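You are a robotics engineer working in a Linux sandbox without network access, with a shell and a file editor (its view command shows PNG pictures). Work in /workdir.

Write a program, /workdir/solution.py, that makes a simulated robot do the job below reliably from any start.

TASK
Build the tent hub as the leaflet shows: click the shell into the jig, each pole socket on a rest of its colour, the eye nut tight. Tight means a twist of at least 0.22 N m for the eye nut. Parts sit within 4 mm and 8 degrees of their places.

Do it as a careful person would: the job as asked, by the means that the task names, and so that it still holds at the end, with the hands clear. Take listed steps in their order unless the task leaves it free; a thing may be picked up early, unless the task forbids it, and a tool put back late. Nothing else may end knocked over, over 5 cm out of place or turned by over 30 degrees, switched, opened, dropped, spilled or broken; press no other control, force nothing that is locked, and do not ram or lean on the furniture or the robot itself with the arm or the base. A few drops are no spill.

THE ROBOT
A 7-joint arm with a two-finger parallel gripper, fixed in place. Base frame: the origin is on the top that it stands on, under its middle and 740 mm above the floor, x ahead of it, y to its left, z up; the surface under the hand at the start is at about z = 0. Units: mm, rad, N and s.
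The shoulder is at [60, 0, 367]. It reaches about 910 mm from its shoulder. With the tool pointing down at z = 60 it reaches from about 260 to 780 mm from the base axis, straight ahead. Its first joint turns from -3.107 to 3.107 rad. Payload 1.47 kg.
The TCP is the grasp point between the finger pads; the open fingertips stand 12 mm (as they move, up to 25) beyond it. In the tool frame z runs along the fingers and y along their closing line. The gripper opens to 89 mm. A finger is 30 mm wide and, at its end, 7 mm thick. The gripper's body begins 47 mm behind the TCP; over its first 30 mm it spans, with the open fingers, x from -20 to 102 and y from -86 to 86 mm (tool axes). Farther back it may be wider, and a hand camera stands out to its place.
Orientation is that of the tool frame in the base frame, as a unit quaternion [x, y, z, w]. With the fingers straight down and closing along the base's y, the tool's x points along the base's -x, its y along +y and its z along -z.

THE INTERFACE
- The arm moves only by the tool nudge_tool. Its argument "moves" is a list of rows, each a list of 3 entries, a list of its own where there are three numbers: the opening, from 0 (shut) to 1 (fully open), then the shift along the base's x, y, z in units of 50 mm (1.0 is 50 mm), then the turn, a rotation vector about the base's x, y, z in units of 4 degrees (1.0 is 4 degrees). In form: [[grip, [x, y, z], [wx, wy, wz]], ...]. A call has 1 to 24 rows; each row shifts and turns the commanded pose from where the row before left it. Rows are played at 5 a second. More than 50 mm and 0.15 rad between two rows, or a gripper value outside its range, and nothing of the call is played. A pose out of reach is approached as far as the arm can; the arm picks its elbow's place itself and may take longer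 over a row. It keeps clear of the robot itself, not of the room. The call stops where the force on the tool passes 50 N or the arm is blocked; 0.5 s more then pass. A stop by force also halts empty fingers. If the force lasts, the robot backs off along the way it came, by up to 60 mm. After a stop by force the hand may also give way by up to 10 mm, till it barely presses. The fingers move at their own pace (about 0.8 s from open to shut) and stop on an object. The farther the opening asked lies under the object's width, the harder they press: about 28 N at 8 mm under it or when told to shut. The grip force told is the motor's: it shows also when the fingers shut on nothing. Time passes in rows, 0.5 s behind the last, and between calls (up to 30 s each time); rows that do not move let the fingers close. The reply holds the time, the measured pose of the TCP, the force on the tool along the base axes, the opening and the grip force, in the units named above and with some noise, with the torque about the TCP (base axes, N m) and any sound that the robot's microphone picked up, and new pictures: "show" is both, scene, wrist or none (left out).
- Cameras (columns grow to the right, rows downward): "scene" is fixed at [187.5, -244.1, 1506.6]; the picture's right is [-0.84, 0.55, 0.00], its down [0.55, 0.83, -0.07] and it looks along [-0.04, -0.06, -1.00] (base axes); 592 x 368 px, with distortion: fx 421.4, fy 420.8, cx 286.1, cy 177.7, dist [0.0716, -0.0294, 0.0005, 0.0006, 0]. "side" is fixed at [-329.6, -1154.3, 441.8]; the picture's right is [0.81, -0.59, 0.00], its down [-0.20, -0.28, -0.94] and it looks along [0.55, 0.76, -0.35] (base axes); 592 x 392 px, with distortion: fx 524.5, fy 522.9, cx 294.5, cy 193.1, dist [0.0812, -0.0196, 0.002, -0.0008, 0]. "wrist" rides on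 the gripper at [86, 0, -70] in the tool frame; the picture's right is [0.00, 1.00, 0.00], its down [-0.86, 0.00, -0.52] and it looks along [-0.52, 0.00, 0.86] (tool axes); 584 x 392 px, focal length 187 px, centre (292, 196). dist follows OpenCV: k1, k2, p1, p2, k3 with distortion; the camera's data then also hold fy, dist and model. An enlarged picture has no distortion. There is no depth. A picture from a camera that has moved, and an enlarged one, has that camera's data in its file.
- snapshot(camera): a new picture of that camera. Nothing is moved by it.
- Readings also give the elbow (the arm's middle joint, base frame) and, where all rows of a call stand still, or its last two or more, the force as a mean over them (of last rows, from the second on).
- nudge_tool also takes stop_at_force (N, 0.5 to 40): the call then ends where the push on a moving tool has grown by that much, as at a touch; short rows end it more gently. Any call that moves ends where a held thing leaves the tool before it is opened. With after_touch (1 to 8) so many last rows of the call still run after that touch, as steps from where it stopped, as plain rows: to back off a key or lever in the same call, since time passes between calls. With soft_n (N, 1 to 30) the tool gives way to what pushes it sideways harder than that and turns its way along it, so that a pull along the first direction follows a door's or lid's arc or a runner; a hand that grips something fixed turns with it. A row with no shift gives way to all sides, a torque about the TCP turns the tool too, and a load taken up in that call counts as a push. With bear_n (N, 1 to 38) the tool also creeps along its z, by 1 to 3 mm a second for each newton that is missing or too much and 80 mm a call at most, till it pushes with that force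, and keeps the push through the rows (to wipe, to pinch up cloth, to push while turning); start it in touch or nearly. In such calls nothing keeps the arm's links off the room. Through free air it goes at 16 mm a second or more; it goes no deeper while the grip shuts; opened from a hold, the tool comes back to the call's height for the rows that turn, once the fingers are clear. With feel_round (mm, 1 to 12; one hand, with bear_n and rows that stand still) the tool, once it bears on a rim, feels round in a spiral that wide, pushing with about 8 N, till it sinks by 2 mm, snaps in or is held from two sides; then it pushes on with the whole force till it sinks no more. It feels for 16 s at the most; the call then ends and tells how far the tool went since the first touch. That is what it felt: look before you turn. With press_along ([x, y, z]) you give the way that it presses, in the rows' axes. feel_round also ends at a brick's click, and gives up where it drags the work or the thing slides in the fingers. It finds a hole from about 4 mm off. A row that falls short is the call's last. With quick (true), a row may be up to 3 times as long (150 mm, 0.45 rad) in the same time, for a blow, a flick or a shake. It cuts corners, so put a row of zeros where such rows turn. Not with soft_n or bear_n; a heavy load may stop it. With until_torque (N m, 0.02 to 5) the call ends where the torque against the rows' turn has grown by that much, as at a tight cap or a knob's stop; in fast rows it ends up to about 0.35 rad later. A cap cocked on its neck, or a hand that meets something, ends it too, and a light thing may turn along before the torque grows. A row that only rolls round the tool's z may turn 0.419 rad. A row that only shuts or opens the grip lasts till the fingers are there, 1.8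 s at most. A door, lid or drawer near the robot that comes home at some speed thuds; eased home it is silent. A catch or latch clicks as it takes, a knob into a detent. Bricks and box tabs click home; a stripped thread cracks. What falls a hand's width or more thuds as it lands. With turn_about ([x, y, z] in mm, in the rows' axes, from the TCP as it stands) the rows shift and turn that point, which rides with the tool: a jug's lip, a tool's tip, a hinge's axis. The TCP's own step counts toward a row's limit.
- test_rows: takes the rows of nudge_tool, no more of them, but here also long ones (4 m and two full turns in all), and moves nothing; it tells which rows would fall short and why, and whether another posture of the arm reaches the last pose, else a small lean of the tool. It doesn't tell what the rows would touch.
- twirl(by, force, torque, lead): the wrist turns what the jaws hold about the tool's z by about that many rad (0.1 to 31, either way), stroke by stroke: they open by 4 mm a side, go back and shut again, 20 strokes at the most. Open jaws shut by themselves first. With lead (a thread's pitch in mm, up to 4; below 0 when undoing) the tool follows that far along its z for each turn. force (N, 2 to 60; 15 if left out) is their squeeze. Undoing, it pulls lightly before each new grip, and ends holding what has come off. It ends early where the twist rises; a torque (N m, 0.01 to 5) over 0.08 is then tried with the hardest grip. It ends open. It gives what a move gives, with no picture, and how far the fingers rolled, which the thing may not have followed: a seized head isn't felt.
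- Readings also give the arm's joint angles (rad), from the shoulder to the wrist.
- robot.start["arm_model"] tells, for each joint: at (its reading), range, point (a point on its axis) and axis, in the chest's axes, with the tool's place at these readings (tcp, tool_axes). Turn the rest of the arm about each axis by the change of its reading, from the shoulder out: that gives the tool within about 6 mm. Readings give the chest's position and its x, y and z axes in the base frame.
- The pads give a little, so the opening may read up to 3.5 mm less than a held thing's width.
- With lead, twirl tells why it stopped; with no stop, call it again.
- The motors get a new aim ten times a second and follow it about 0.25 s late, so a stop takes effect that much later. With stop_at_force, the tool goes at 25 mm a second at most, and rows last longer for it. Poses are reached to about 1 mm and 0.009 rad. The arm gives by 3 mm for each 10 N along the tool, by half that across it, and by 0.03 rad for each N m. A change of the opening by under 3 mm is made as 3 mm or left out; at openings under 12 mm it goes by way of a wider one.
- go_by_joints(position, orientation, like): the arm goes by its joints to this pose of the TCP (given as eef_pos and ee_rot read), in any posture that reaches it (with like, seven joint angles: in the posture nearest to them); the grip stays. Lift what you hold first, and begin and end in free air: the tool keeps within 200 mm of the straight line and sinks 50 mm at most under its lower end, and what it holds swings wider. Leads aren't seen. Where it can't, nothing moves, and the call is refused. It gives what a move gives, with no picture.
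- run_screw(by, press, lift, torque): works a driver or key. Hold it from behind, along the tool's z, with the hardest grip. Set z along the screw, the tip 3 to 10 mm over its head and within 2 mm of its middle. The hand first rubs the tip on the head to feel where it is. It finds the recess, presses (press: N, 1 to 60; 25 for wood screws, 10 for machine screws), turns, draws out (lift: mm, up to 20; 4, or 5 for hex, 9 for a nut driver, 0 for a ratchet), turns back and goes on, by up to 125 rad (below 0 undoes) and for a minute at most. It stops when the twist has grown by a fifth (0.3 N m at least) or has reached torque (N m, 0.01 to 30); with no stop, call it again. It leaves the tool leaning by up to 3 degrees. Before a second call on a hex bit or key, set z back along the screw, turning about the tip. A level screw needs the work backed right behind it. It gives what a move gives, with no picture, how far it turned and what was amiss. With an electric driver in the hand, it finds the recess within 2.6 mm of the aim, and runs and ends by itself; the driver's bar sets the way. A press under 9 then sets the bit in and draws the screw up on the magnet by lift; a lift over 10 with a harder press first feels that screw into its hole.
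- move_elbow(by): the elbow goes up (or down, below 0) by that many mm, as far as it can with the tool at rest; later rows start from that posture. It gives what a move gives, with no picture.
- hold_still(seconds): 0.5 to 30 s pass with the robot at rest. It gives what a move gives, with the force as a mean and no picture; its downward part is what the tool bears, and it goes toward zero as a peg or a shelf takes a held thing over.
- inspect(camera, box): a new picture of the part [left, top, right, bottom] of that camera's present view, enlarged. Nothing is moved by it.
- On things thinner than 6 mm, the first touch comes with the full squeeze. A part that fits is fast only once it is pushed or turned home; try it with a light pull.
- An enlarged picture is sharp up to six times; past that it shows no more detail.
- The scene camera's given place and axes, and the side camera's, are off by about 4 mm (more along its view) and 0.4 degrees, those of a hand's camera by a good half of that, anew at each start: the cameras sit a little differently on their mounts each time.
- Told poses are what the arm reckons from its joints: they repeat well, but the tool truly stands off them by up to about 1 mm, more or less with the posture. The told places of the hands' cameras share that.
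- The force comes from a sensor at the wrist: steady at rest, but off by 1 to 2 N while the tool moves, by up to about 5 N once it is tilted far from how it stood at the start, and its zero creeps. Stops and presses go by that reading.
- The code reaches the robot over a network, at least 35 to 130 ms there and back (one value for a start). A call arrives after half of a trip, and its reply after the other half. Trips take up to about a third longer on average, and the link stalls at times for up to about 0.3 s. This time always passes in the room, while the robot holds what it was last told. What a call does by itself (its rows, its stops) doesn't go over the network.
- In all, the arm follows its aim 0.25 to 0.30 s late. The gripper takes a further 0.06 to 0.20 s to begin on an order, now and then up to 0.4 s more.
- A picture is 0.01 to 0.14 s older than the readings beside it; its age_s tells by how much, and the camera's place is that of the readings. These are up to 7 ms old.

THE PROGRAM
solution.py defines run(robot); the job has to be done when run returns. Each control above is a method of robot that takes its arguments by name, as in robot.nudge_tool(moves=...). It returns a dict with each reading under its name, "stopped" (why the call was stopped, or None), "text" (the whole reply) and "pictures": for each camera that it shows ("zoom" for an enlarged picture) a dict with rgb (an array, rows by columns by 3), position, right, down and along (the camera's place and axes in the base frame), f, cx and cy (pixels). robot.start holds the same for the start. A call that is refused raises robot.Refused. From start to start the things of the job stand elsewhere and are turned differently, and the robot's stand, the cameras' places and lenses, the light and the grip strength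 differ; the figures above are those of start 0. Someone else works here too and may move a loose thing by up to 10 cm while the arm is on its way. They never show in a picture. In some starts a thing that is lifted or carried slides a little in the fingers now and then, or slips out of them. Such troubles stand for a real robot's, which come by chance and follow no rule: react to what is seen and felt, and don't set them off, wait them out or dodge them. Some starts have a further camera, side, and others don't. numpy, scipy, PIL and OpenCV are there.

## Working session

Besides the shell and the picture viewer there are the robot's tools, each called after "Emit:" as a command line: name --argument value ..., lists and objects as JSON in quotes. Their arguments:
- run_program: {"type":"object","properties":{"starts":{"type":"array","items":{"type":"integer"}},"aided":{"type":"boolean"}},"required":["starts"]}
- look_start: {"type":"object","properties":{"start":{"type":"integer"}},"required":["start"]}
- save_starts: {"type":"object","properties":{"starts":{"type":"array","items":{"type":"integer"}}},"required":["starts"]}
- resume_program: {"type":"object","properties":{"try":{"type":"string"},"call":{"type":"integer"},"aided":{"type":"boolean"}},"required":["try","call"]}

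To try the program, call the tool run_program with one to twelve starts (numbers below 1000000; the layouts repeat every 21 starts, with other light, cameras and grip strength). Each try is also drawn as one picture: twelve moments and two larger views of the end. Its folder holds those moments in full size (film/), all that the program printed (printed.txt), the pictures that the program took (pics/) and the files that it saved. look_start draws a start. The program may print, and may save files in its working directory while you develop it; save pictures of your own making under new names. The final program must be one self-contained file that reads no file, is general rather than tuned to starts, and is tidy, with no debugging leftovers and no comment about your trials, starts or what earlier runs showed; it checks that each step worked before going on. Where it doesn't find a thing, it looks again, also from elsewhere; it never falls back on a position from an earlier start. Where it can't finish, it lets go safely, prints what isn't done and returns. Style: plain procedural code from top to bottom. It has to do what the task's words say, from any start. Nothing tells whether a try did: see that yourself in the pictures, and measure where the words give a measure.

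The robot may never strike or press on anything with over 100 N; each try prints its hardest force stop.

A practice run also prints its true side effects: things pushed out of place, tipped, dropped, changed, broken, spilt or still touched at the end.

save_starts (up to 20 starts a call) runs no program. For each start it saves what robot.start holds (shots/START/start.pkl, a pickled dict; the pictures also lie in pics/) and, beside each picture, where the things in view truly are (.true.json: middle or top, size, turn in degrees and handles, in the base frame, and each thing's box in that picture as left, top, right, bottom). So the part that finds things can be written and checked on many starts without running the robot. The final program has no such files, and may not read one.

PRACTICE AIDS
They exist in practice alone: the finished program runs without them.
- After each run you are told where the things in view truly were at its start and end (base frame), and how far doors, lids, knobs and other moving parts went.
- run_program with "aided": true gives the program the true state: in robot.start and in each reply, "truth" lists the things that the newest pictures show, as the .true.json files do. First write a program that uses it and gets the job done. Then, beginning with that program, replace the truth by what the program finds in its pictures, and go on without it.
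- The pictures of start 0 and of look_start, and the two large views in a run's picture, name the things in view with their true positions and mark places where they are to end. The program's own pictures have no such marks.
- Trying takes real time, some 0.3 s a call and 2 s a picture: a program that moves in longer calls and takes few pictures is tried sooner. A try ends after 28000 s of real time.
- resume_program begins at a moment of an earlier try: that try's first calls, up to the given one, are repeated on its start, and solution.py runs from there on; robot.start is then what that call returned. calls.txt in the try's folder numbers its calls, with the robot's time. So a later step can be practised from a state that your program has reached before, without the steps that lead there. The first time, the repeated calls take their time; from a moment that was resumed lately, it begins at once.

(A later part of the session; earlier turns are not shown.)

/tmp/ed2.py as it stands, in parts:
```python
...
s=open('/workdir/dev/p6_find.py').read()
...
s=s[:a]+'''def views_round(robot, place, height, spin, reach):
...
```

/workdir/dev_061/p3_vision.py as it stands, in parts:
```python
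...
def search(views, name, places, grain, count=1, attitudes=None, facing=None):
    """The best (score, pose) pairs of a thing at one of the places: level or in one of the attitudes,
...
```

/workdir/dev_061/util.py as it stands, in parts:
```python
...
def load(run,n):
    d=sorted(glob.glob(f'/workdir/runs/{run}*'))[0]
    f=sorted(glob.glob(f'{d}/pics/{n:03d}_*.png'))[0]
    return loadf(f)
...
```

Emit:
run_program --starts '[154,155,156,157,158,159,160,161,162,163,164,165]'

```text
start 154: the program ran to its end; ended at 857 s after 420 calls; force stops 0; side effects: none; picture: runs/066_start154/film.png
truly, at the start (base frame, mm): buffer ring middle [231.0, -599.0, 9.0], turned -99.0 degrees; blue pole socket middle [199.0, 229.0, 9.0], turned 37.0 degrees; blue pole socket middle [357.0, 1.0, 9.0], turned -118.0 degrees; blue pole socket middle [373.0, -113.0, 9.0], turned 136.0 degrees; blue pole socket middle [45.0, -228.0, 9.0], turned -68.0 degrees; red pole socket middle [231.0, 95.0, 17.0], turned 0.0 degrees; red pole socket middle [256.0, 17.0, 17.0], turned 86.0 degrees; hub cover middle [168.0, -731.0, 9.0], turned 117.0 degrees; thick washer middle [371.0, -571.0, 4.0], turned -5.0 degrees; hub shell middle [288.0, -439.0, 33.0], turned -176.0 degrees; eye nut middle [106.0, -577.0, 9.0], turned -72.0 degrees
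truly, at the end (base frame, mm): buffer ring middle [240.0, -250.0, 26.0], turned -83.0 degrees; blue pole socket middle [299.0, -284.0, 26.0], turned -29.0 degrees; blue pole socket middle [241.0, -320.0, 26.0], turned -90.0 degrees; blue pole socket middle [300.0, -216.0, 26.0], turned 30.0 degrees; blue pole socket middle [239.0, -183.0, 26.0], turned 90.0 degrees; red pole socket middle [181.0, -284.0, 26.0], turned -150.0 degrees; red pole socket middle [180.0, -216.0, 26.0], turned 150.0 degrees; hub cover middle [240.0, -250.0, 45.0], turned 87.0 degrees; thick washer middle [240.0, -249.0, 58.0], turned -4.0 degrees; hub shell middle [240.0, -250.0, 38.0], turned -150.0 degrees; eye nut middle [240.0, -250.0, 88.0], turned 74.0 degrees; leaflet middle [538.0, -201.0, 133.0], turned -91.0 degrees; socket rest middle [235.0, 35.0, 9.0], turned -90.0 degrees
The tent hub is built and the eye nut is tight.

start 155: the program ran to its end; ended at 886 s after 434 calls; force stops 0; side effects: none; picture: runs/066_start155/film.png
truly, at the start (base frame, mm): buffer ring middle [688.0, -466.0, 9.0], turned -32.0 degrees; blue pole socket middle [418.0, 137.0, 9.0], turned -90.0 degrees; blue pole socket middle [346.0, -169.0, 9.0], turned 160.0 degrees; blue pole socket middle [301.0, 96.0, 17.0], turned 45.0 degrees; blue pole socket middle [525.0, 71.0, 9.0], turned -22.0 degrees; red pole socket middle [273.0, 125.0, 17.0], turned 45.0 degrees; red pole socket middle [360.0, 236.0, 9.0], turned -3.0 degrees; hub cover middle [849.0, -247.0, 9.0], turned -80.0 degrees; thick washer middle [453.0, -424.0, 4.0], turned 56.0 degrees; hub shell middle [691.0, -197.0, 33.0], turned 58.0 degrees; eye nut middle [668.0, -338.0, 9.0], turned -116.0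 degrees; socket rest middle [318.0, 85.0, 9.0], turned -45.0 degrees; leaflet middle [706.0, 121.0, 133.0], turned -40.0 degrees
truly, at the end (base frame, mm): buffer ring middle [523.0, -113.0, 26.0], turned -3.0 degrees; blue pole socket middle [542.0, -45.0, 26.0], turned 75.0 degrees; blue pole socket middle [475.0, -64.0, 26.0], turned 135.0 degrees; blue pole socket middle [591.0, -95.0, 26.0], turned 15.0 degrees; blue pole socket middle [573.0, -162.0, 26.0], turned -45.0 degrees; red pole socket middle [458.0, -131.0, 26.0], turned -165.0 degrees; red pole socket middle [506.0, -179.0, 26.0], turned -105.0 degrees; hub cover middle [523.0, -113.0, 45.0], turned -80.0 degrees; thick washer middle [523.0, -112.0, 58.0], turned 88.0 degrees; hub shell middle [523.0, -113.0, 38.0], turned 75.0 degrees; eye nut middle [523.0, -113.0, 88.0], turned 117.0 degrees; leaflet middle [706.0, 121.0, 133.0], turned -40.0 degrees; socket rest middle [318.0, 85.0, 9.0], turned -45.0 degrees
The tent hub is built and the eye nut is tight.

start 156: the program ran to its end; ended at 933 s after 465 calls; force stops 0; side effects: none; picture: runs/066_start156/film.png
truly, at the start (base frame, mm): buffer ring middle [804.0, -174.0, 9.0], turned 3.0 degrees; blue pole socket middle [314.0, -102.0, 9.0], turned 178.0 degrees; blue pole socket middle [423.0, -23.0, 9.0], turned -123.0 degrees; blue pole socket middle [301.0, 96.0, 17.0], turned 45.0 degrees; blue pole socket middle [502.0, 105.0, 9.0], turned 38.0 degrees; red pole socket middle [403.0, 272.0, 9.0], turned -134.0 degrees; red pole socket middle [402.0, 140.0, 9.0], turned -15.0 degrees; hub cover middle [724.0, -312.0, 9.0], turned 144.0 degrees; thick washer middle [456.0, -280.0, 4.0], turned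 48.0 degrees; hub shell middle [559.0, -441.0, 33.0], turned 85.0 degrees; eye nut middle [726.0, -86.0, 9.0], turned 26.0 degrees
truly, at the end (base frame, mm): buffer ring middle [523.0, -113.0, 26.0], turned -19.0 degrees; blue pole socket middle [475.0, -63.0, 26.0], turned 135.0 degrees; blue pole socket middle [542.0, -45.0, 26.0], turned 75.0 degrees; blue pole socket middle [573.0, -162.0, 26.0], turned -45.0 degrees; blue pole socket middle [592.0, -95.0, 26.0], turned 15.0 degrees; red pole socket middle [457.0, -131.0, 26.0], turned -165.0 degrees; red pole socket middle [506.0, -179.0, 26.0], turned -105.0 degrees; hub cover middle [524.0, -113.0, 45.0], turned 159.0 degrees; thick washer middle [524.0, -113.0, 58.0], turned 78.0 degrees; hub shell middle [523.0, -113.0, 38.0], turned 135.0 degrees; eye nut middle [523.0, -113.0, 88.0], turned 118.0 degrees; leaflet middle [762.0, 101.0, 133.0], turned -44.0 degrees; socket rest middle [318.0, 85.0, 9.0], turned -45.0 degrees
The tent hub is built and the eye nut is tight.

start 157: the program ran to its end; ended at 833 s after 435 calls; force stops 0; side effects: none; picture: runs/066_start157/film.png
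truly, at the start (base frame, mm): buffer ring middle [558.0, -279.0, 9.0], turned -129.0 degrees; blue pole socket middle [166.0, 114.0, 17.0], turned 60.0 degrees; blue pole socket middle [484.0, 82.0, 9.0], turned -102.0 degrees; blue pole socket middle [235.0, 73.0, 17.0], turned 60.0 degrees; blue pole socket middle [395.0, 170.0, 9.0], turned 121.0 degrees; red pole socket middle [200.0, 94.0, 17.0], turned 60.0 degrees; red pole socket middle [348.0, -228.0, 9.0], turned 27.0 degrees; hub cover middle [708.0, -389.0, 9.0], turned 164.0 degrees; thick washer middle [424.0, -291.0, 4.0], turned 148.0 degrees; hub shell middle [730.0, -162.0, 33.0], turned -50.0 degrees; eye nut middle [840.0, -194.0, 9.0], turned -129.0 degrees
truly, at the end (base frame, mm): buffer ring middle [523.0, -113.0, 26.0], turned -99.0 degrees; blue pole socket middle [474.0, -65.0, 26.0], turned 135.0 degrees; blue pole socket middle [572.0, -162.0, 26.0], turned -45.0 degrees; blue pole socket middle [590.0, -96.0, 26.0], turned 15.0 degrees; blue pole socket middle [541.0, -46.0, 26.0], turned 75.0 degrees; red pole socket middle [457.0, -132.0, 26.0], turned -165.0 degrees; red pole socket middle [506.0, -181.0, 26.0], turned -105.0 degrees; hub cover middle [524.0, -113.0, 45.0], turned 177.0 degrees; thick washer middle [523.0, -114.0, 58.0], turned 178.0 degrees; hub shell middle [523.0, -113.0, 38.0], turned -45.0 degrees; eye nut middle [523.0, -113.0, 88.0], turned -61.0 degrees; leaflet middle [689.0, 132.0, 133.0], turned -42.0 degrees; socket rest middle [254.0, 67.0, 9.0], turned -30.0 degrees
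The tent hub is built and the eye nut is tight.

start 158: the program ran to its end; ended at 796 s after 401 calls; force stops 0; side effects: none; picture: runs/066_start158/film.png
truly, at the start (base frame, mm): buffer ring middle [766.0, -94.0, 9.0], turned -110.0 degrees; blue pole socket middle [314.0, 301.0, 9.0], turned -60.0 degrees; blue pole socket middle [279.0, -161.0, 9.0], turned -127.0 degrees; blue pole socket middle [283.0, -18.0, 9.0], turned -111.0 degrees; blue pole socket middle [259.0, 139.0, 17.0], turned 45.0 degrees; red pole socket middle [108.0, 318.0, 9.0], turned -159.0 degrees; red pole socket middle [524.0, 131.0, 9.0], turned -22.0 degrees; hub cover middle [432.0, -377.0, 9.0], turned 47.0 degrees; thick washer middle [539.0, -280.0, 4.0], turned 170.0 degrees; hub shell middle [662.0, -216.0, 33.0], turned -76.0 degrees; eye nut middle [373.0, -230.0, 9.0], turned 64.0 degrees
truly, at the end (base frame, mm): buffer ring middle [453.0, -42.0, 26.0], turned -79.0 degrees; blue pole socket middle [403.0, 8.0, 26.0], turned 135.0 degrees; blue pole socket middle [503.0, -92.0, 26.0], turned -45.0 degrees; blue pole socket middle [470.0, 26.0, 26.0], turned 75.0 degrees; blue pole socket middle [518.0, -25.0, 26.0], turned 15.0 degrees; red pole socket middle [386.0, -60.0, 26.0], turned -165.0 degrees; red pole socket middle [435.0, -109.0, 26.0], turned -105.0 degrees; hub cover middle [453.0, -42.0, 45.0], turned 91.0 degrees; thick washer middle [452.0, -42.0, 58.0], turned -161.0 degrees; hub shell middle [453.0, -42.0, 38.0], turned -45.0 degrees; eye nut middle [453.0, -42.0, 88.0], turned -61.0 degrees; leaflet middle [684.0, 186.0, 133.0], turned -46.0 degrees; socket rest middle [247.0, 156.0, 9.0], turned -45.0 degrees
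The tent hub is built and the eye nut is tight.

start 159: the program ran to its end; ended at 857 s after 444 calls; force stops 0; side effects: none; picture: runs/066_start159/film.png
truly, at the start (base frame, mm): buffer ring middle [806.0, -368.0, 9.0], turned 27.0 degrees; blue pole socket middle [209.0, 321.0, 9.0], turned -127.0 degrees; blue pole socket middle [289.0, -258.0, 9.0], turned -5.0 degrees; blue pole socket middle [237.0, -15.0, 17.0], turned -81.0 degrees; blue pole socket middle [303.0, -110.0, 9.0], turned 92.0 degrees; red pole socket middle [413.0, 122.0, 9.0], turned 150.0 degrees; red pole socket middle [301.0, 224.0, 9.0], turned 152.0 degrees; hub cover middle [462.0, -339.0, 9.0], turned 98.0 degrees; thick washer middle [724.0, -310.0, 4.0], turned 60.0 degrees; hub shell middle [640.0, -267.0, 33.0], turned 43.0 degrees; eye nut middle [510.0, -449.0, 9.0], turned -143.0 degrees; leaflet middle [702.0, 67.0, 133.0], turned -38.0 degrees; socket rest middle [225.0, 79.0, 9.0], turned -53.0 degrees
truly, at the end (base frame, mm): buffer ring middle [453.0, -113.0, 26.0], turned 41.0 degrees; blue pole socket middle [471.0, -46.0, 26.0], turned 75.0 degrees; blue pole socket middle [519.0, -95.0, 26.0], turned 15.0 degrees; blue pole socket middle [501.0, -161.0, 26.0], turned -45.0 degrees; blue pole socket middle [404.0, -64.0, 26.0], turned 135.0 degrees; red pole socket middle [435.0, -181.0, 26.0], turned -105.0 degrees; red pole socket middle [386.0, -131.0, 26.0], turned -165.0 degrees; hub cover middle [453.0, -113.0, 45.0], turned 129.0 degrees; thick washer middle [453.0, -113.0, 58.0], turned 74.0 degrees; hub shell middle [453.0, -113.0, 38.0], turned 75.0 degrees; eye nut middle [453.0, -113.0, 88.0], turned -62.0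 degrees; leaflet middle [702.0, 67.0, 133.0], turned -38.0 degrees; socket rest middle [225.0, 79.0, 9.0], turned -53.0 degrees
The tent hub is built and the eye nut is tight.

start 160: the program ran to its end; ended at 857 s after 424 calls; force stops 0; side effects: none; picture: runs/066_start160/film.png
truly, at the start (base frame, mm): buffer ring middle [780.0, 203.0, 9.0], turned 167.0 degrees; blue pole socket middle [-21.0, 344.0, 9.0], turned 34.0 degrees; blue pole socket middle [108.0, 421.0, 9.0], turned -10.0 degrees; blue pole socket middle [403.0, 92.0, 9.0], turned 139.0 degrees; blue pole socket middle [220.0, 250.0, 17.0], turned -174.0 degrees; red pole socket middle [258.0, 305.0, 17.0], turned 7.0 degrees; red pole socket middle [429.0, 127.0, 9.0], turned -3.0 degrees; hub cover middle [741.0, 311.0, 9.0], turned -46.0 degrees; thick washer middle [603.0, 395.0, 4.0], turned 39.0 degrees; hub shell middle [662.0, 148.0, 33.0], turned 60.0 degrees; eye nut middle [578.0, 375.0, 10.0], turned -149.0 degrees; socket rest middle [172.0, 294.0, 9.0], turned -4.0 degrees; leaflet middle [487.0, 567.0, 133.0], turned 10.0 degrees
truly, at the end (base frame, mm): buffer ring middle [450.0, 290.0, 26.0], turned -175.0 degrees; blue pole socket middle [518.0, 290.0, 26.0], turned 0.0 degrees; blue pole socket middle [415.0, 351.0, 26.0], turned 120.0 degrees; blue pole socket middle [380.0, 291.0, 26.0], turned -180.0 degrees; blue pole socket middle [486.0, 350.0, 26.0], turned 60.0 degrees; red pole socket middle [416.0, 233.0, 26.0], turned -120.0 degrees; red pole socket middle [484.0, 231.0, 26.0], turned -60.0 degrees; hub cover middle [450.0, 291.0, 45.0], turned -31.0 degrees; thick washer middle [450.0, 290.0, 58.0], turned 40.0 degrees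; hub shell middle [450.0, 290.0, 38.0], turned 60.0 degrees; eye nut middle [450.0, 290.0, 88.0], turned -17.0 degrees; leaflet middle [487.0, 567.0, 133.0], turned 10.0 degrees; socket rest middle [172.0, 294.0, 9.0], turned -4.0 degrees
The tent hub is built and the eye nut is tight.

start 161: the program ran to its end; ended at 1074 s after 538 calls; force stops 0; side effects: none; picture: runs/066_start161/film.png
truly, at the start (base frame, mm): buffer ring middle [724.0, -282.0, 9.0], turned -167.0 degrees; blue pole socket middle [103.0, 261.0, 13.0], turned -56.0 degrees; blue pole socket middle [367.0, 130.0, 9.0], turned 60.0 degrees; blue pole socket middle [325.0, 231.0, 9.0], turned 106.0 degrees; blue pole socket middle [289.0, 357.0, 9.0], turned 118.0 degrees; red pole socket middle [246.0, -51.0, 9.0], turned 55.0 degrees; red pole socket middle [213.0, 72.0, 17.0], turned 40.0 degrees; hub cover middle [565.0, -374.0, 9.0], turned -142.0 degrees; thick washer middle [630.0, -234.0, 4.0], turned -97.0 degrees; hub shell middle [366.0, -267.0, 33.0], turned -106.0 degrees; eye nut middle [853.0, -186.0, 9.0], turned -155.0 degrees; leaflet middle [681.0, 60.0, 133.0], turned -38.0 degrees
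truly, at the end (base frame, mm): buffer ring middle [453.0, -42.0, 26.0], turned -153.0 degrees; blue pole socket middle [470.0, 25.0, 26.0], turned 75.0 degrees; blue pole socket middle [501.0, -91.0, 26.0], turned -45.0 degrees; blue pole socket middle [519.0, -25.0, 26.0], turned 15.0 degrees; blue pole socket middle [404.0, 6.0, 26.0], turned 135.0 degrees; red pole socket middle [434.0, -109.0, 26.0], turned -105.0 degrees; red pole socket middle [386.0, -61.0, 26.0], turned -165.0 degrees; hub cover middle [453.0, -42.0, 45.0], turned -114.0 degrees; thick washer middle [452.0, -42.0, 58.0], turned -84.0 degrees; hub shell middle [453.0, -42.0, 38.0], turned -105.0 degrees; eye nut middle [453.0, -42.0, 88.0], turned 148.0 degrees; leaflet middle [681.0, 60.0, 133.0], turned -38.0 degrees; socket rest middle [178.0, 121.0, 9.0], turned -51.0 degrees
The tent hub is built and the eye nut is tight.

start 162: the program ran to its end; ended at 906 s after 452 calls; force stops 0; side effects: none; picture: runs/066_start162/film.png
truly, at the start (base frame, mm): buffer ring middle [465.0, -538.0, 9.0], turned 19.0 degrees; blue pole socket middle [440.0, -47.0, 9.0], turned 59.0 degrees; blue pole socket middle [385.0, -143.0, 9.0], turned -25.0 degrees; blue pole socket middle [467.0, 93.0, 9.0], turned 102.0 degrees; blue pole socket middle [252.0, 25.0, 17.0], turned 26.0 degrees; red pole socket middle [422.0, 233.0, 9.0], turned 12.0 degrees; red pole socket middle [81.0, -222.0, 9.0], turned -78.0 degrees; hub cover middle [99.0, -630.0, 9.0], turned -147.0 degrees; thick washer middle [396.0, -499.0, 4.0], turned 134.0 degrees; hub shell middle [393.0, -405.0, 33.0], turned -94.0 degrees; eye nut middle [413.0, -702.0, 9.0], turned -103.0 degrees
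truly, at the end (base frame, mm): buffer ring middle [290.0, -250.0, 26.0], turned 35.0 degrees; blue pole socket middle [349.0, -285.0, 26.0], turned -30.0 degrees; blue pole socket middle [290.0, -182.0, 26.0], turned 90.0 degrees; blue pole socket middle [349.0, -216.0, 26.0], turned 30.0 degrees; blue pole socket middle [290.0, -319.0, 26.0], turned -90.0 degrees; red pole socket middle [231.0, -285.0, 26.0], turned -150.0 degrees; red pole socket middle [231.0, -217.0, 26.0], turned 150.0 degrees; hub cover middle [290.0, -251.0, 45.0], turned -103.0 degrees; thick washer middle [290.0, -249.0, 58.0], turned 150.0 degrees; hub shell middle [290.0, -250.0, 38.0], turned -90.0 degrees; eye nut middle [290.0, -250.0, 88.0], turned 87.0 degrees; leaflet middle [609.0, -177.0, 133.0], turned -91.0 degrees; socket rest middle [247.0, 45.0, 9.0], turned -64.0 degrees
The tent hub is built and the eye nut is tight.

start 163: the program ran to its end; ended at 799 s after 416 calls; force stops 0; side effects: none; picture: runs/066_start163/film.png
truly, at the start (base frame, mm): buffer ring middle [626.0, -297.0, 9.0], turned -95.0 degrees; blue pole socket middle [261.0, -71.0, 9.0], turned 115.0 degrees; blue pole socket middle [386.0, 11.0, 17.0], turned 45.0 degrees; blue pole socket middle [482.0, 90.0, 9.0], turned -117.0 degrees; blue pole socket middle [330.0, 68.0, 17.0], turned 45.0 degrees; red pole socket middle [336.0, -226.0, 9.0], turned -107.0 degrees; red pole socket middle [409.0, 170.0, 9.0], turned -127.0 degrees; hub cover middle [798.0, -218.0, 9.0], turned 37.0 degrees; thick washer middle [754.0, -413.0, 4.0], turned 44.0 degrees; hub shell middle [433.0, -321.0, 33.0], turned -69.0 degrees; eye nut middle [657.0, -367.0, 9.0], turned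 146.0 degrees
truly, at the end (base frame, mm): buffer ring middle [523.0, -113.0, 26.0], turned -96.0 degrees; blue pole socket middle [573.0, -163.0, 26.0], turned -45.0 degrees; blue pole socket middle [542.0, -47.0, 26.0], turned 75.0 degrees; blue pole socket middle [475.0, -65.0, 26.0], turned 135.0 degrees; blue pole socket middle [591.0, -96.0, 26.0], turned 15.0 degrees; red pole socket middle [506.0, -179.0, 26.0], turned -105.0 degrees; red pole socket middle [457.0, -132.0, 26.0], turned -165.0 degrees; hub cover middle [524.0, -113.0, 45.0], turned 36.0 degrees; thick washer middle [524.0, -113.0, 58.0], turned 58.0 degrees; hub shell middle [523.0, -113.0, 38.0], turned -45.0 degrees; eye nut middle [523.0, -113.0, 88.0], turned -123.0 degrees; leaflet middle [710.0, 123.0, 133.0], turned -50.0 degrees; socket rest middle [318.0, 85.0, 9.0], turned -45.0 degrees
The tent hub is built and the eye nut is tight.

start 164: the program ran to its end; ended at 898 s after 452 calls; force stops 0; side effects: none; picture: runs/066_start164/film.png
truly, at the start (base frame, mm): buffer ring middle [773.0, -347.0, 9.0], turned -124.0 degrees; blue pole socket middle [185.0, 254.0, 9.0], turned 75.0 degrees; blue pole socket middle [380.0, 17.0, 17.0], turned 64.0 degrees; blue pole socket middle [482.0, 95.0, 9.0], turned 10.0 degrees; blue pole socket middle [379.0, -89.0, 9.0], turned 59.0 degrees; red pole socket middle [236.0, 87.0, 17.0], turned 64.0 degrees; red pole socket middle [303.0, 17.0, 17.0], turned -89.0 degrees; hub cover middle [824.0, -237.0, 9.0], turned 19.0 degrees; thick washer middle [389.0, -333.0, 4.0], turned 31.0 degrees; hub shell middle [678.0, -284.0, 33.0], turned 46.0 degrees; eye nut middle [387.0, -234.0, 9.0], turned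 153.0 degrees; leaflet middle [705.0, 124.0, 133.0], turned -43.0 degrees; socket rest middle [292.0, 64.0, 9.0], turned -26.0 degrees
truly, at the end (base frame, mm): buffer ring middle [523.0, -113.0, 26.0], turned -113.0 degrees; blue pole socket middle [591.0, -95.0, 26.0], turned 15.0 degrees; blue pole socket middle [541.0, -47.0, 26.0], turned 75.0 degrees; blue pole socket middle [573.0, -162.0, 26.0], turned -45.0 degrees; blue pole socket middle [475.0, -64.0, 26.0], turned 135.0 degrees; red pole socket middle [457.0, -132.0, 26.0], turned -165.0 degrees; red pole socket middle [505.0, -180.0, 26.0], turned -105.0 degrees; hub cover middle [523.0, -113.0, 45.0], turned 17.0 degrees; thick washer middle [524.0, -113.0, 58.0], turned 57.0 degrees; hub shell middle [523.0, -113.0, 38.0], turned 75.0 degrees; eye nut middle [523.0, -113.0, 88.0], turned 118.0 degrees; leaflet middle [705.0, 124.0, 133.0], turned -43.0 degrees; socket rest middle [292.0, 64.0, 9.0], turned -26.0 degrees
The tent hub is built and the eye nut is tight.

start 165: the program ran to its end; ended at 960 s after 464 calls; force stops 0; side effects: none; picture: runs/066_start165/film.png
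truly, at the start (base frame, mm): buffer ring middle [381.0, 453.0, 9.0], turned -174.0 degrees; blue pole socket middle [167.0, 244.0, 9.0], turned -74.0 degrees; blue pole socket middle [207.0, 56.0, 9.0], turned -25.0 degrees; blue pole socket middle [160.0, 402.0, 9.0], turned -127.0 degrees; blue pole socket middle [41.0, 427.0, 9.0], turned 143.0 degrees; red pole socket middle [-46.0, 278.0, 17.0], turned 88.0 degrees; red pole socket middle [74.0, 275.0, 17.0], turned 88.0 degrees; hub cover middle [716.0, 363.0, 9.0], turned 84.0 degrees; thick washer middle [553.0, 245.0, 4.0], turned -54.0 degrees; hub shell middle [518.0, 402.0, 33.0], turned -130.0 degrees; eye nut middle [680.0, 221.0, 9.0], turned -83.0 degrees; leaflet middle [289.0, 595.0, 133.0], turned 1.0 degrees; socket rest middle [14.0, 281.0, 9.0], turned -2.0 degrees
truly, at the end (base frame, mm): buffer ring middle [300.0, 289.0, 26.0], turned 168.0 degrees; blue pole socket middle [369.0, 289.0, 26.0], turned 0.0 degrees; blue pole socket middle [334.0, 349.0, 26.0], turned 60.0 degrees; blue pole socket middle [231.0, 291.0, 26.0], turned 180.0 degrees; blue pole socket middle [266.0, 349.0, 26.0], turned 120.0 degrees; red pole socket middle [334.0, 230.0, 26.0], turned -60.0 degrees; red pole socket middle [267.0, 231.0, 26.0], turned -120.0 degrees; hub cover middle [300.0, 290.0, 45.0], turned 114.0 degrees; thick washer middle [300.0, 290.0, 58.0], turned -25.0 degrees; hub shell middle [300.0, 290.0, 38.0], turned -120.0 degrees; eye nut middle [300.0, 290.0, 88.0], turned -2.0 degrees; leaflet middle [289.0, 595.0, 133.0], turned 1.0 degrees; socket rest middle [14.0, 281.0, 9.0], turned -2.0 degrees
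The tent hub is built and the eye nut is tight.
```

```bash
cd /workdir; cat > dev/chk.sh <<'E'
#!/bin/bash
# chk.sh RUN : sounds, top twist, nut set-downs, counts of drops
for d in /workdir/runs/$1*; do f=$d/trace.txt
echo $(basename $d) $(grep -oE "heard: [a-z ,]+" $f | cut -c8- | tr '\n' '|') "T" $(grep -B14 'tighten end' $f | grep -oE ' T [-0-9.]+' | cut -c4- | sort -g | tail -1) "nut:" $(sed -n '/pick eye nut seat True/,$p' $f | grep -oE 'set_down left [-0-9.]+' | cut -c15-) "| lost:" $(grep -E '> locate' $f | awk '{print $3}' | uniq) "| pushes" $(grep -c plan_push $f); done
E
chmod +x dev/chk.sh; dev/chk.sh 066; dev/chk.sh 063
```

```text
066_start154 snap| T 0.37 nut: 7.7 | lost: | pushes 0
066_start155 snap| T 0.38 nut: 7.8 | lost: shell | pushes 0
066_start156 snap| T 0.38 nut: 7.9 | lost: shell | pushes 1
066_start157 snap| T 0.34 nut: 7.6 | lost: | pushes 0
066_start158 snap| T 0.32 nut: 7.9 | lost: | pushes 0
066_start159 snap| T 0.33 nut: 8.0 | lost: blue | pushes 0
066_start160 snap| T 0.36 nut: 8.0 | lost: | pushes 1
066_start161 snap| T 0.34 nut: 10.4 2.3 10.5 | lost: shell | pushes 1
066_start162 snap| T 0.37 nut: 9.0 | lost: | pushes 0
066_start163 snap| T 0.35 nut: 9.8 | lost: | pushes 0
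066_start164 snap| T 0.34 nut: 7.9 | lost: | pushes 0
066_start165 snap| T 0.34 nut: 7.9 | lost: blue | pushes 1
063_start142 snap|pop|snap| T 0.37 nut: 8.3 | lost: shell | pushes 0
063_start143 snap| T 0.34 nut: 7.8 | lost: blue | pushes 0
063_start144 snap| T 0.37 nut: 8.0 | lost: | pushes 1
063_start145 snap| T 0.32 nut: 10.2 | lost: buffer eye | pushes 3
063_start146 snap| T 0.39 nut: 8.2 | lost: red | pushes 0
063_start147 snap| T 0.36 nut: 8.2 | lost: washer eye | pushes 0
063_start148 snap| T 0.32 nut: 7.9 | lost: cover | pushes 0
063_start149 snap| T 0.33 nut: 7.7 | lost: | pushes 0
063_start150 snap| T 0.37 nut: 8.0 | lost: blue | pushes 0
063_start151 snap| T 0.39 nut: 7.9 | lost: shell | pushes 6
063_start152 snap|pop|snap| T 0.36 nut: 8.8 | lost: | pushes 0
063_start153 snap| T 0.38 nut: 7.5 | lost: blue | pushes 0
```

```bash
cd /workdir; sed -n '/pick eye nut seat True/,$p' runs/066_start161/trace.txt | cut -c1-150 | head -62; for s in 155 156 161; do sed -n '/^CHECKPOINT handle shell/,/locate shell/p' runs/066_start$s/trace.txt | grep -vE "refit|plan_pick" | cut -c1-150 | sed -n '8,20p'; echo; done
```

```text
  > pick eye nut seat True (1.6s)
349 go_by   t700 [452.5 -42.1 165.4] F [-0.2, 0.0, -0.6] T 0.0 w 8.1 27.4 [-0.15  0.05  0.04  2.52 -0.    0.58 -2.46]  
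350 picture 85 wrist zoom 3.6
  > examine_held eye nut True [ 0.3 -0.1 48.8] change [-0.  -0.1  3. ] turn [-0.1  0.   0. ] q [0.54 0.57 0.57 0.56] (0.2s)
351 nudge 1  t701 [452.5 -42.4 168.4] F [-0.1, 0.4, -0.3] T -0.01 w 8.1 27.5   
352 nudge 4 {'stop_at_force': 8} t703 [452.7 -42.1 127.6] F [0.0, 0.1, -0.3] T -0.01 w 8.1 27.8   
353 nudge 24 {'stop_at_force': 2} t707 [452.1 -41.9 120.8] F [-0.4, 0.5, 0.7] T 0.0 w 8.1 27.7  stopped in row 16: the force on the tool changed by as
  > set_down left 10.4 part [451.1 -42.1  71.8] tilt 0.1 yaw 134.9 target [451.5 -42.   61.4] tilt 0.0 yaw 135.0 (0.0s)
354 nudge 1  t708 [452.1 -41.8 120.7] F [-1.6, 0.7, 3.2] T -0.01 w 8.1 27.9   
355 nudge 6 {'until_torque': 0.15} t710 [452.6 -41.8 120.8] F [-1.3, 1.0, 3.4] T 0.02 w 8.1 28.0   
356 nudge 6 {'until_torque': 0.15} t712 [452.3 -41.7 120.8] F [-0.3, -0.1, 0.8] T -0.01 w 8.1 28.1   
357 nudge 6 {'until_torque': 0.15} t714 [452.2 -41.7 120.8] F [0.7, -0.8, 2.8] T -0.01 w 8.1 28.1   
358 nudge 6 {'until_torque': 0.15} t715 [452.2 -42.3 120.8] F [-0.3, -0.7, 3.7] T 0.01 w 8.1 27.7   
359 nudge 6 {'until_torque': 0.15} t717 [451.8 -42.3 120.7] F [-0.3, 0.2, 0.9] T -0.01 w 8.1 28.5   
360 nudge 6 {'until_torque': 0.15} t719 [451.8 -42.2 120.7] F [0.1, -0.8, 3.0] T -0.02 w 8.1 27.8   
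361 nudge 1  t720 [451.8 -41.9 120.8] F [0.2, 0.1, 0.6] T 0.0 w 8.1 27.9   
362 nudge 1  t721 [451.8 -42.  121.4] F [0.5, 0.1, -0.6] T 0.0 w 8.1 28.0   
363 nudge 1  t722 [451.8 -42.  121.5] F [0.6, 0.0, -0.7] T -0.01 w 8.1 28.3   
364 nudge 1  t723 [451.9 -41.7 122.2] F [0.2, -0.3, -0.4] T -0.01 w 8.1 27.4   
365 nudge 1  t724 [451.8 -41.8 122.9] F [-0.1, 0.0, -0.6] T -0.01 w 8.1 28.5   
366 nudge 15  t727 [453.1 -41.9 168.4] F [-0.2, -0.1, -0.5] T 0.0 w 8.1 27.8   
367 go_by_joints REFUSED it found no way there; nothing moved
367 go_by_joints REFUSED it found no way there; nothing moved
367 go_by_joints REFUSED it found no way there; nothing moved
367 go_by_joints REFUSED it found no way there; nothing moved
367 go_by_joints REFUSED it found no way there; nothing moved
367 go_by   t732 [ 407.4 -166.5  138.1] F [-0.6, -0.5, 0.1] T -0.04 w 8.1 27.7 [ 0.56  0.62 -1.    2.14  0.4   1.12  2.51]  
368 go_by   t734 [ 542.4 -306.5  107. ] F [-0.2, 0.2, -0.2] T -0.01 w 8.1 27.6 [-0.55  0.64 -0.02  1.81  0.02  0.68  1.87]  
369 picture 86 wrist zoom 3.7
  > examine_held eye nut True [ 0.3 -0.1 48.8] change [ 0. -0. -0.] turn [-0.1  0.   0. ] q [0.47 0.61 0.63 0.59] (0.2s)
370 nudge 1  t736 [ 542.3 -306.5  107.2] F [-0.1, 0.3, -0.3] T -0.01 w 8.1 27.4   
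371 nudge 5 {'stop_at_force': 8} t738 [ 542.3 -306.1   60.8] F [-0.3, 0.2, -0.2] T 0.0 w 8.1 27.7   
372 nudge 24 {'stop_at_force': 2} t743 [ 541.9 -306.2   51.3] F [-0.2, 0.2, 0.1] T 0.0 w 8.1 27.9  stopped in row 19: the force on the tool changed by
  > set_down left 2.3 part [ 541.  -306.4    2.3] tilt 0.1 yaw -140.2 target [ 541.2 -306.2    0. ] tilt 0.0 yaw -140.0 (0.0s)
373 nudge 1  t744 [ 541.9 -306.2   51.3] F [-0.2, -0.1, 0.6] T 0.0 w 16.3 0.1   mean force: [-0.34, 0.04, 0.5]
374 nudge 5  t746 [ 542.1 -305.1  109.5] F [-0.2, 0.0, 0.4] T 0.0 w 16.3 0.0   
  > plan_pick eye nut seat cost 0.1 [ 541.1 -306.5   48.4] tilt 0.1 yaw -140.2 op 20 (0.4s)
CHECKPOINT handle eye nut call 374
  > plan_pick eye nut seat cost 0.1 [ 541.1 -306.5   48.4] tilt 0.1 yaw -140.2 op 20 (0.3s)
375 go_by   t748 [ 541.5 -306.2  107. ] F [-0.3, -0.4, 0.6] T 0.0 w 16.3 0.0 [-0.53  0.64 -0.04  1.82  0.04  0.68  1.86]  
376 nudge 1  t749 [ 541.5 -306.2  107. ] F [-0.2, 0.2, 0.5] T -0.01 w 20.5 0.1   mean force: [-0.27, 0.05, 0.44]
377 picture 87 wrist zoom 3.0
  > refit eye nut q 0.45 [ 540.2 -306.8    2.3] tilt 0.1 yaw -140.6 moved [-0.8 -0.4 -0. ] (0.5s)
  > plan_pick eye nut seat cost 0.1 [ 540.3 -306.9   48.4] tilt 0.1 yaw -140.6 op 20 (0.4s)
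378 nudge 1  t751 [ 541.6 -306.2  106.9] F [-0.3, -0.2, 0.3] T -0.01 w 20.5 0.1   
379 nudge 4 {'stop_at_force': 6} t753 [ 541.  -306.5   68.6] F [-0.2, -0.4, 0.2] T 0.0 w 20.5 0.1   
380 nudge 8 {'stop_at_force': 4} t755 [ 541.3 -306.6   48.4] F [-0.5, -0.3, 0.5] T 0.0 w 20.5 0.0   
381 nudge 1  t756 [ 541.4 -306.7   48.5] F [-0.1, -0.5, 0.5] T 0.0 w 8.1 27.9   mean force: [-0.25, -0.18, 0.59]
382 nudge 4  t758 [ 540.9 -306.1   83.2] F [-0.2, -0.1, -0.5] T -0.01 w 8.1 27.7   
  > pick eye nut seat True (1.5s)
383 go_by   t765 [452.8 -41.6 166.1] F [0.0, 0.1, -0.4] T 0.0 w 8.1 28.3 [-0.22  0.05  0.11  2.52 -0.02  0.58 -2.96]  
384 picture 88 wrist zoom 3.6
  > examine_held eye nut True [ 0.5  0.  46. ] change [ 0.1 -0.1  0. ] turn [-0.1  0.   0.1] q [0.52 0.62 0.62 0.59] (0.2s)
385 nudge 1  t766 [452.9 -41.7 165.8] F [-0.1, 0.1, -0.3] T 0.0 w 8.1 27.9   
386 nudge 4 {'stop_at_force': 8} t768 [452.4 -41.6 125.6] F [-0.1, 0.1, -0.2] T 0.0 w 8.1 28.1   
387 nudge 1  t769 [453.5 -42.7 125.9] F [-0.3, -0.3, -0.6] T 0.0 w 8.1 28.0   
388 nudge 1  t770 [452.4 -41.4 125.4] F [-0.2, 0.0, -0.4] T 0.0 w 8.1 27.8   
389 nudge 1  t771 [452.6 -41.5 125.5] F [-0.3, 0.0, -0.6] T 0.0 w 8.1 27.6   
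390 nudge 24 {'stop_at_force': 2} t774 [452.1 -41.8 118.1] F [-1.5, 0.0, 0.1] T 0.0 w 8.1 27.8  stopped in row 14: the force on the tool changed by as
  > set_down left 10.5 part [450.7 -41.9  71.9] tilt 0.2 yaw 164.9 target [451.5 -42.   61.4] tilt 0.0 yaw 165.0 (0.0s)
391 nudge 1  t775 [452.2 -41.8 118.1] F [-4.1, 0.1, 1.7] T 0.0 w 8.1 27.9   
392 nudge 6 {'until_torque': 0.15} t777 [452.3 -41.7 118. ] F [-1.4, 3.2, 0.3] T 0.03 w 8.1 27.5   
33 picture 18 wrist zoom 2.1
34 go_by   t112 [ 632.7 -179.7  219.4] F [-0.3, -0.1, 0.1] T 0.01 w 88.8 0.1 [-0.27  0.39 -0.04  1.94  0.03  0.55 -0.02]  
35 nudge 1  t112 [ 632.8 -179.8  219.6] F [-0.3, -0.1, 0.2] T 0.01 w 88.8 0.0   mean force: [-0.28, -0.02, 0.18]
36 picture 19 wrist zoom 2.1
37 go_by   t115 [ 633.  -179.6  219.4] F [-0.1, 0.1, 0.3] T 0.0 w 88.8 0.1 [-0.28  0.39 -0.03  1.93  0.02  0.55  1.73]  
38 nudge 1  t116 [ 633.  -179.5  219.6] F [-0.1, 0.2, 0.3] T 0.0 w 88.8 0.0   mean force: [-0.07, 0.04, 0.31]
39 picture 20 wrist zoom 2.1
  > locate shell mark 0.16 [ 703.6 -267.1    0.1] tilt 0.3 yaw 0.3 (55.7s)
CHECKPOINT handle shell call 39
40 go_by   t149 [ 704.2 -266.8  116.2] F [0.1, 0.0, -0.2] T 0.0 w 88.8 0.0 [-0.4   1.08  0.01  0.99 -0.01  1.07  0.13]  
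41 nudge 1  t150 [ 704.  -266.7  115.7] F [-0.2, -0.3, 0.2] T 0.0 w 25.6 0.0   mean force: [-0.17, -0.27, 0.16]
42 picture 21 wrist zoom 2.2
43 nudge 1  t154 [ 704.7 -267.8  116.1] F [-0.3, 0.1, 0.4] T 0.0 w 25.6 0.1   

33 picture 18 wrist zoom 2.1
34 go_by   t115 [ 510.5 -396.9  220.5] F [0.0, -0.1, 0.1] T 0.0 w 88.8 0.1 [-0.7   0.38 -0.02  1.96  0.01  0.51 -0.01]  
35 nudge 1  t116 [ 510.5 -397.   220.7] F [0.1, -0.1, 0.2] T 0.0 w 88.8 0.0   mean force: [0.0, -0.05, 0.1]
36 picture 19 wrist zoom 2.1
37 go_by   t119 [ 510.1 -396.7  220.7] F [0.1, 0.4, 0.2] T -0.01 w 88.8 0.0 [-0.68  0.38 -0.04  1.96  0.04  0.52  1.72]  
38 nudge 1  t120 [ 510.2 -396.8  220.9] F [-0.1, 0.3, 0.1] T -0.02 w 88.8 0.0   mean force: [-0.05, 0.25, 0.15]
39 picture 20 wrist zoom 2.1
  > locate shell mark 0.20 [ 609.8 -423.2    0.1] tilt 0.2 yaw 24.7 (56.0s)
CHECKPOINT handle shell call 39
40 go_by   t153 [ 610.5 -422.4  116.5] F [-0.3, -0.1, 0.2] T 0.01 w 88.8 0.1 [-0.65  1.06 -0.01  1.03  0.    1.05 -0.04]  
41 nudge 1  t155 [ 610.4 -422.9  116.2] F [-0.2, -0.1, 0.3] T 0.01 w 26.1 0.0   mean force: [-0.28, -0.06, 0.22]
42 picture 21 wrist zoom 2.2
43 nudge 1  t158 [ 611.6 -423.9  116.5] F [-0.1, 0.0, 0.1] T 0.01 w 26.1 0.1   

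56 nudge 1  t153 [ 367.2 -265.4   58.9] F [0.4, 0.2, 0.1] T 0.0 w 14.0 28.4   mean force: [0.23, 0.24, 0.09]
57 nudge 4  t154 [ 366.8 -265.2   93.9] F [-0.1, -0.3, -1.2] T 0.0 w 14.0 27.9   
  > pick shell seat True (3.2s)
58 go_by   t157 [452.7 -42.3 121.5] F [0.5, 0.1, -1.0] T 0.0 w 14.0 27.8 [-0.11  0.18  0.    2.52 -0.    0.44 -0.89]  
59 picture 36 wrist zoom 2.5
  > examine_held shell True [-0.1  0.1 58.8] change [0.  0.  0.1] turn [ 0. -0. -0.] q [0.38 0.54 0.44 0.55] (1.4s)
60 nudge 1  t160 [452.7 -42.2 121. ] F [0.3, 0.1, -1.1] T 0.0 w 14.0 27.9   
61 nudge 5 {'stop_at_force': 8} t163 [453.4 -41.5  87.8] F [0.1, 0.7, 0.8] T 0.0 w 7.6 28.0  stopped in row 5: the force on the tool changed by as muc
  > set_down left 24.6 part [452.3 -41.8  28.8] tilt 0.1 yaw 15.1 target [451.6 -41.6   4.2] tilt 0.0 yaw 15.0 (0.0s)
62 nudge 4  t164 [451.6 -41.3 121. ] F [0.6, -0.2, -1.1] T -0.01 w 7.6 27.4   
63 nudge 1  t165 [451.8 -41.3 120.8] F [0.5, -0.4, -1.1] T -0.01 w 7.6 28.2   mean force: [0.45, -0.29, -1.06]
64 go_by   t168 [ 367.2 -263.9  120.7] F [0.2, -0.1, -1.3] T 0.0 w 7.6 27.7 [-0.69  0.21 -0.02  2.48  0.    0.46 -0.9 ]  
65 nudge 24 {'stop_at_force': 4} t171 [ 367.6 -264.3   81.6] F [0.4, 0.3, 0.0] T 0.0 w 7.6 27.9  stopped in row 12: the force on the tool changed by a
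```

```bash
cd /workdir; python3 - <<'E'
import glob,re,numpy as np
np.set_printoptions(precision=1,suppress=True)
def vec(s): return np.array(re.findall(r'-?[\d.]+',s),float)
rows=[]
for f in sorted(glob.glob('runs/0[56]*/trace.txt')):
    L=open(f).read().split('\n')
    for i,l in enumerate(L):
        if 'feel_round' in l and 'set_down' in L[i-1]:
            m=re.search(r'part \[(.*?)\].*target \[(.*?)\]',L[i-1]); part,tg=vec(m[1]),vec(m[2])
            t0=vec(re.search(r't\d+ \[(.*?)\]',L[i-2])[1]); t1=vec(re.search(r't\d+ \[(.*?)\]',L[i+2])[1])
            nxt=[x for x in L[i:i+8] if 'in_place' in x]
            if not nxt or 'buffer' in nxt[0]: continue
            off=vec(re.search(r'off \[(.*?)\]',nxt[0])[1])
            felt=(part+t1-t0-tg)[:2]
            print(f.split('/')[1],nxt[0].split()[2],'aimed',(part-tg)[:2],'felt',felt,'seen',off[:2]); rows.append([*felt,*off[:2]])
r=np.array(rows); print('rms felt',np.sqrt((r[:,:2]**2).sum(1).mean()),'rms felt-seen',np.sqrt(((r[:,:2]-r[:,2:])**2).sum(1).mean()))
E
sed -n '/^392 /,/^400 /p' runs/066_start161/trace.txt | cut -c1-130; grep "tighten end" runs/066_start161/trace.txt; python3 -c "
import pickle;s=pickle.load(open('shots/0/start.pkl','rb'));print([j['range'] for j in s['arm_model']['joints']])"
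```

```text
050_start85 washer aimed [-0.3  0.1] felt [-1.7  0.3] seen [-1.7 -0.3]
050_start88 washer aimed [0.1 0.2] felt [0.2 2.1] seen [0.3 1.4]
050_start89 washer aimed [-0.3 -0.2] felt [-0.9 -0.8] seen [-0.7 -0.5]
050_start92 cover aimed [-0.6 -0.6] felt [-2.1 -0.3] seen [-1.8  0.1]
050_start95 washer aimed [ 0.5 -0.6] felt [0.  0.5] seen [-0.5 -0.4]
053_start100 washer aimed [-0.1 -0.4] felt [-1.6 -1. ] seen [-2. -1.]
053_start106 washer aimed [-0.1  0.2] felt [-0.3  0. ] seen [-1.1 -0.6]
058_start111 cover aimed [-0.1  0.1] felt [-2.   0.6] seen [-1.3  0.4]
058_start111 washer aimed [0.3 0.1] felt [-3.5  1. ] seen [-0.5  0.2]
058_start112 washer aimed [0.  0.3] felt [0.7 1.8] seen [0.3 1.1]
058_start113 washer aimed [-0.5 -0.4] felt [-1.8  0.1] seen [-1.2 -0.4]
058_start118 washer aimed [0. 0.] felt [-1.4 -1. ] seen [-0.4 -0.2]
060_start121 washer aimed [0.  0.3] felt [-0.6  0.5] seen [0.  0.4]
060_start125 cover aimed [-0.4  0.2] felt [-1.2 -1. ] seen [-0.8 -0.6]
060_start126 washer aimed [-0.4  0. ] felt [-1.7  0.2] seen [-0.2 -0.4]
061_start131 washer aimed [-0.1  0.4] felt [-1.3 -0.5] seen [-0.9 -0.4]
061_start132 washer aimed [ 0.5 -0.2] felt [-1.1  1.2] seen [-0.2  1.1]
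061_start135 washer aimed [0.6 0.2] felt [0.1 4.5] seen [-0.1  1.1]
061_start136 cover aimed [-0.1  0. ] felt [-1.5  0.8] seen [-1.3  0. ]
061_start136 washer aimed [0.3 0.2] felt [-0.4  1.8] seen [-0.3  1.4]
063_start142 washer aimed [0.2 0.4] felt [-0.6  1.1] seen [-0.9  0.8]
063_start143 cover aimed [0.5 0.2] felt [-2.7 -0.2] seen [-1.1  0.4]
063_start148 washer aimed [0.6 0.4] felt [-1.9  0.5] seen [-0.7  0.9]
063_start152 washer aimed [-0.3  0.1] felt [-1.7 -0.7] seen [-0.4 -0.6]
066_start154 cover aimed [-0.2  0.3] felt [-3.1  3.6] seen [-0.2  1.3]
066_start154 washer aimed [0.  0.3] felt [-0.2  2. ] seen [-0.5  1.1]
066_start155 cover aimed [0.2 0.2] felt [-1.1 -0.5] seen [-2.  -0.6]
066_start155 washer aimed [-0.1  0. ] felt [-1.7  0.5] seen [-1.   0.4]
066_start162 washer aimed [ 0.1 -0.5] felt [-0.4  1.7] seen [-0.   0.6]
066_start163 washer aimed [-0.1 -0.2] felt [-0.7  1. ] seen [-1.2  0.7]
066_start164 cover aimed [-0.3  0.5] felt [-1.2  1.4] seen [-1.1  0.8]
rms felt 2.1040667228473353 rms felt-seen 1.363936428373833
392 nudge 6 {'until_torque': 0.15} t777 [452.3 -41.7 118. ] F [-1.4, 3.2, 0.3] T 0.03 w 8.1 27.5   
393 nudge 6 {'until_torque': 0.15} t779 [452.4 -41.7 117.8] F [2.9, 2.2, -1.2] T 0.03 w 8.1 28.3   
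394 nudge 6 {'until_torque': 0.15} t781 [452.6 -41.7 117.4] F [1.4, -1.7, 2.8] T 0.01 w 8.1 28.2   
395 nudge 6 {'until_torque': 0.15} t782 [452.6 -41.9 117.2] F [1.0, -2.2, 3.1] T 0.03 w 8.1 27.8   
396 nudge 6 {'until_torque': 0.15} t784 [452.5 -42.2 117. ] F [1.5, -3.3, 0.9] T 0.02 w 8.1 27.9   
397 nudge 6 {'until_torque': 0.15} t786 [452.4 -42.1 117. ] F [-1.6, -2.6, 2.8] T 0.03 w 8.1 28.2   
398 nudge 6 {'until_torque': 0.15} t788 [452.2 -42.  116.8] F [-2.5, 1.4, 1.5] T 0.01 w 8.1 27.6   
399 nudge 1  t789 [452.2 -41.9 116.8] F [-2.8, 0.1, -0.7] T 0.03 w 8.1 28.0   
400 nudge 1  t790 [452.2 -41.9 116.8] F [-2.9, 0.1, -0.6] T 0.03 w 8.1 28.2   
  > tighten end [450.5 -41.4  62.6] (0.5s)Traceback (most recent call last):
  File "<string>", line 2, in <module>
    import pickle;s=pickle.load(open('shots/0/start.pkl','rb'));print([j['range'] for j in s['arm_model']['joints']])
                                                                                           ~~~~~~~~~~~~~~^^^^^^^^^^
KeyError: 'joints'
```

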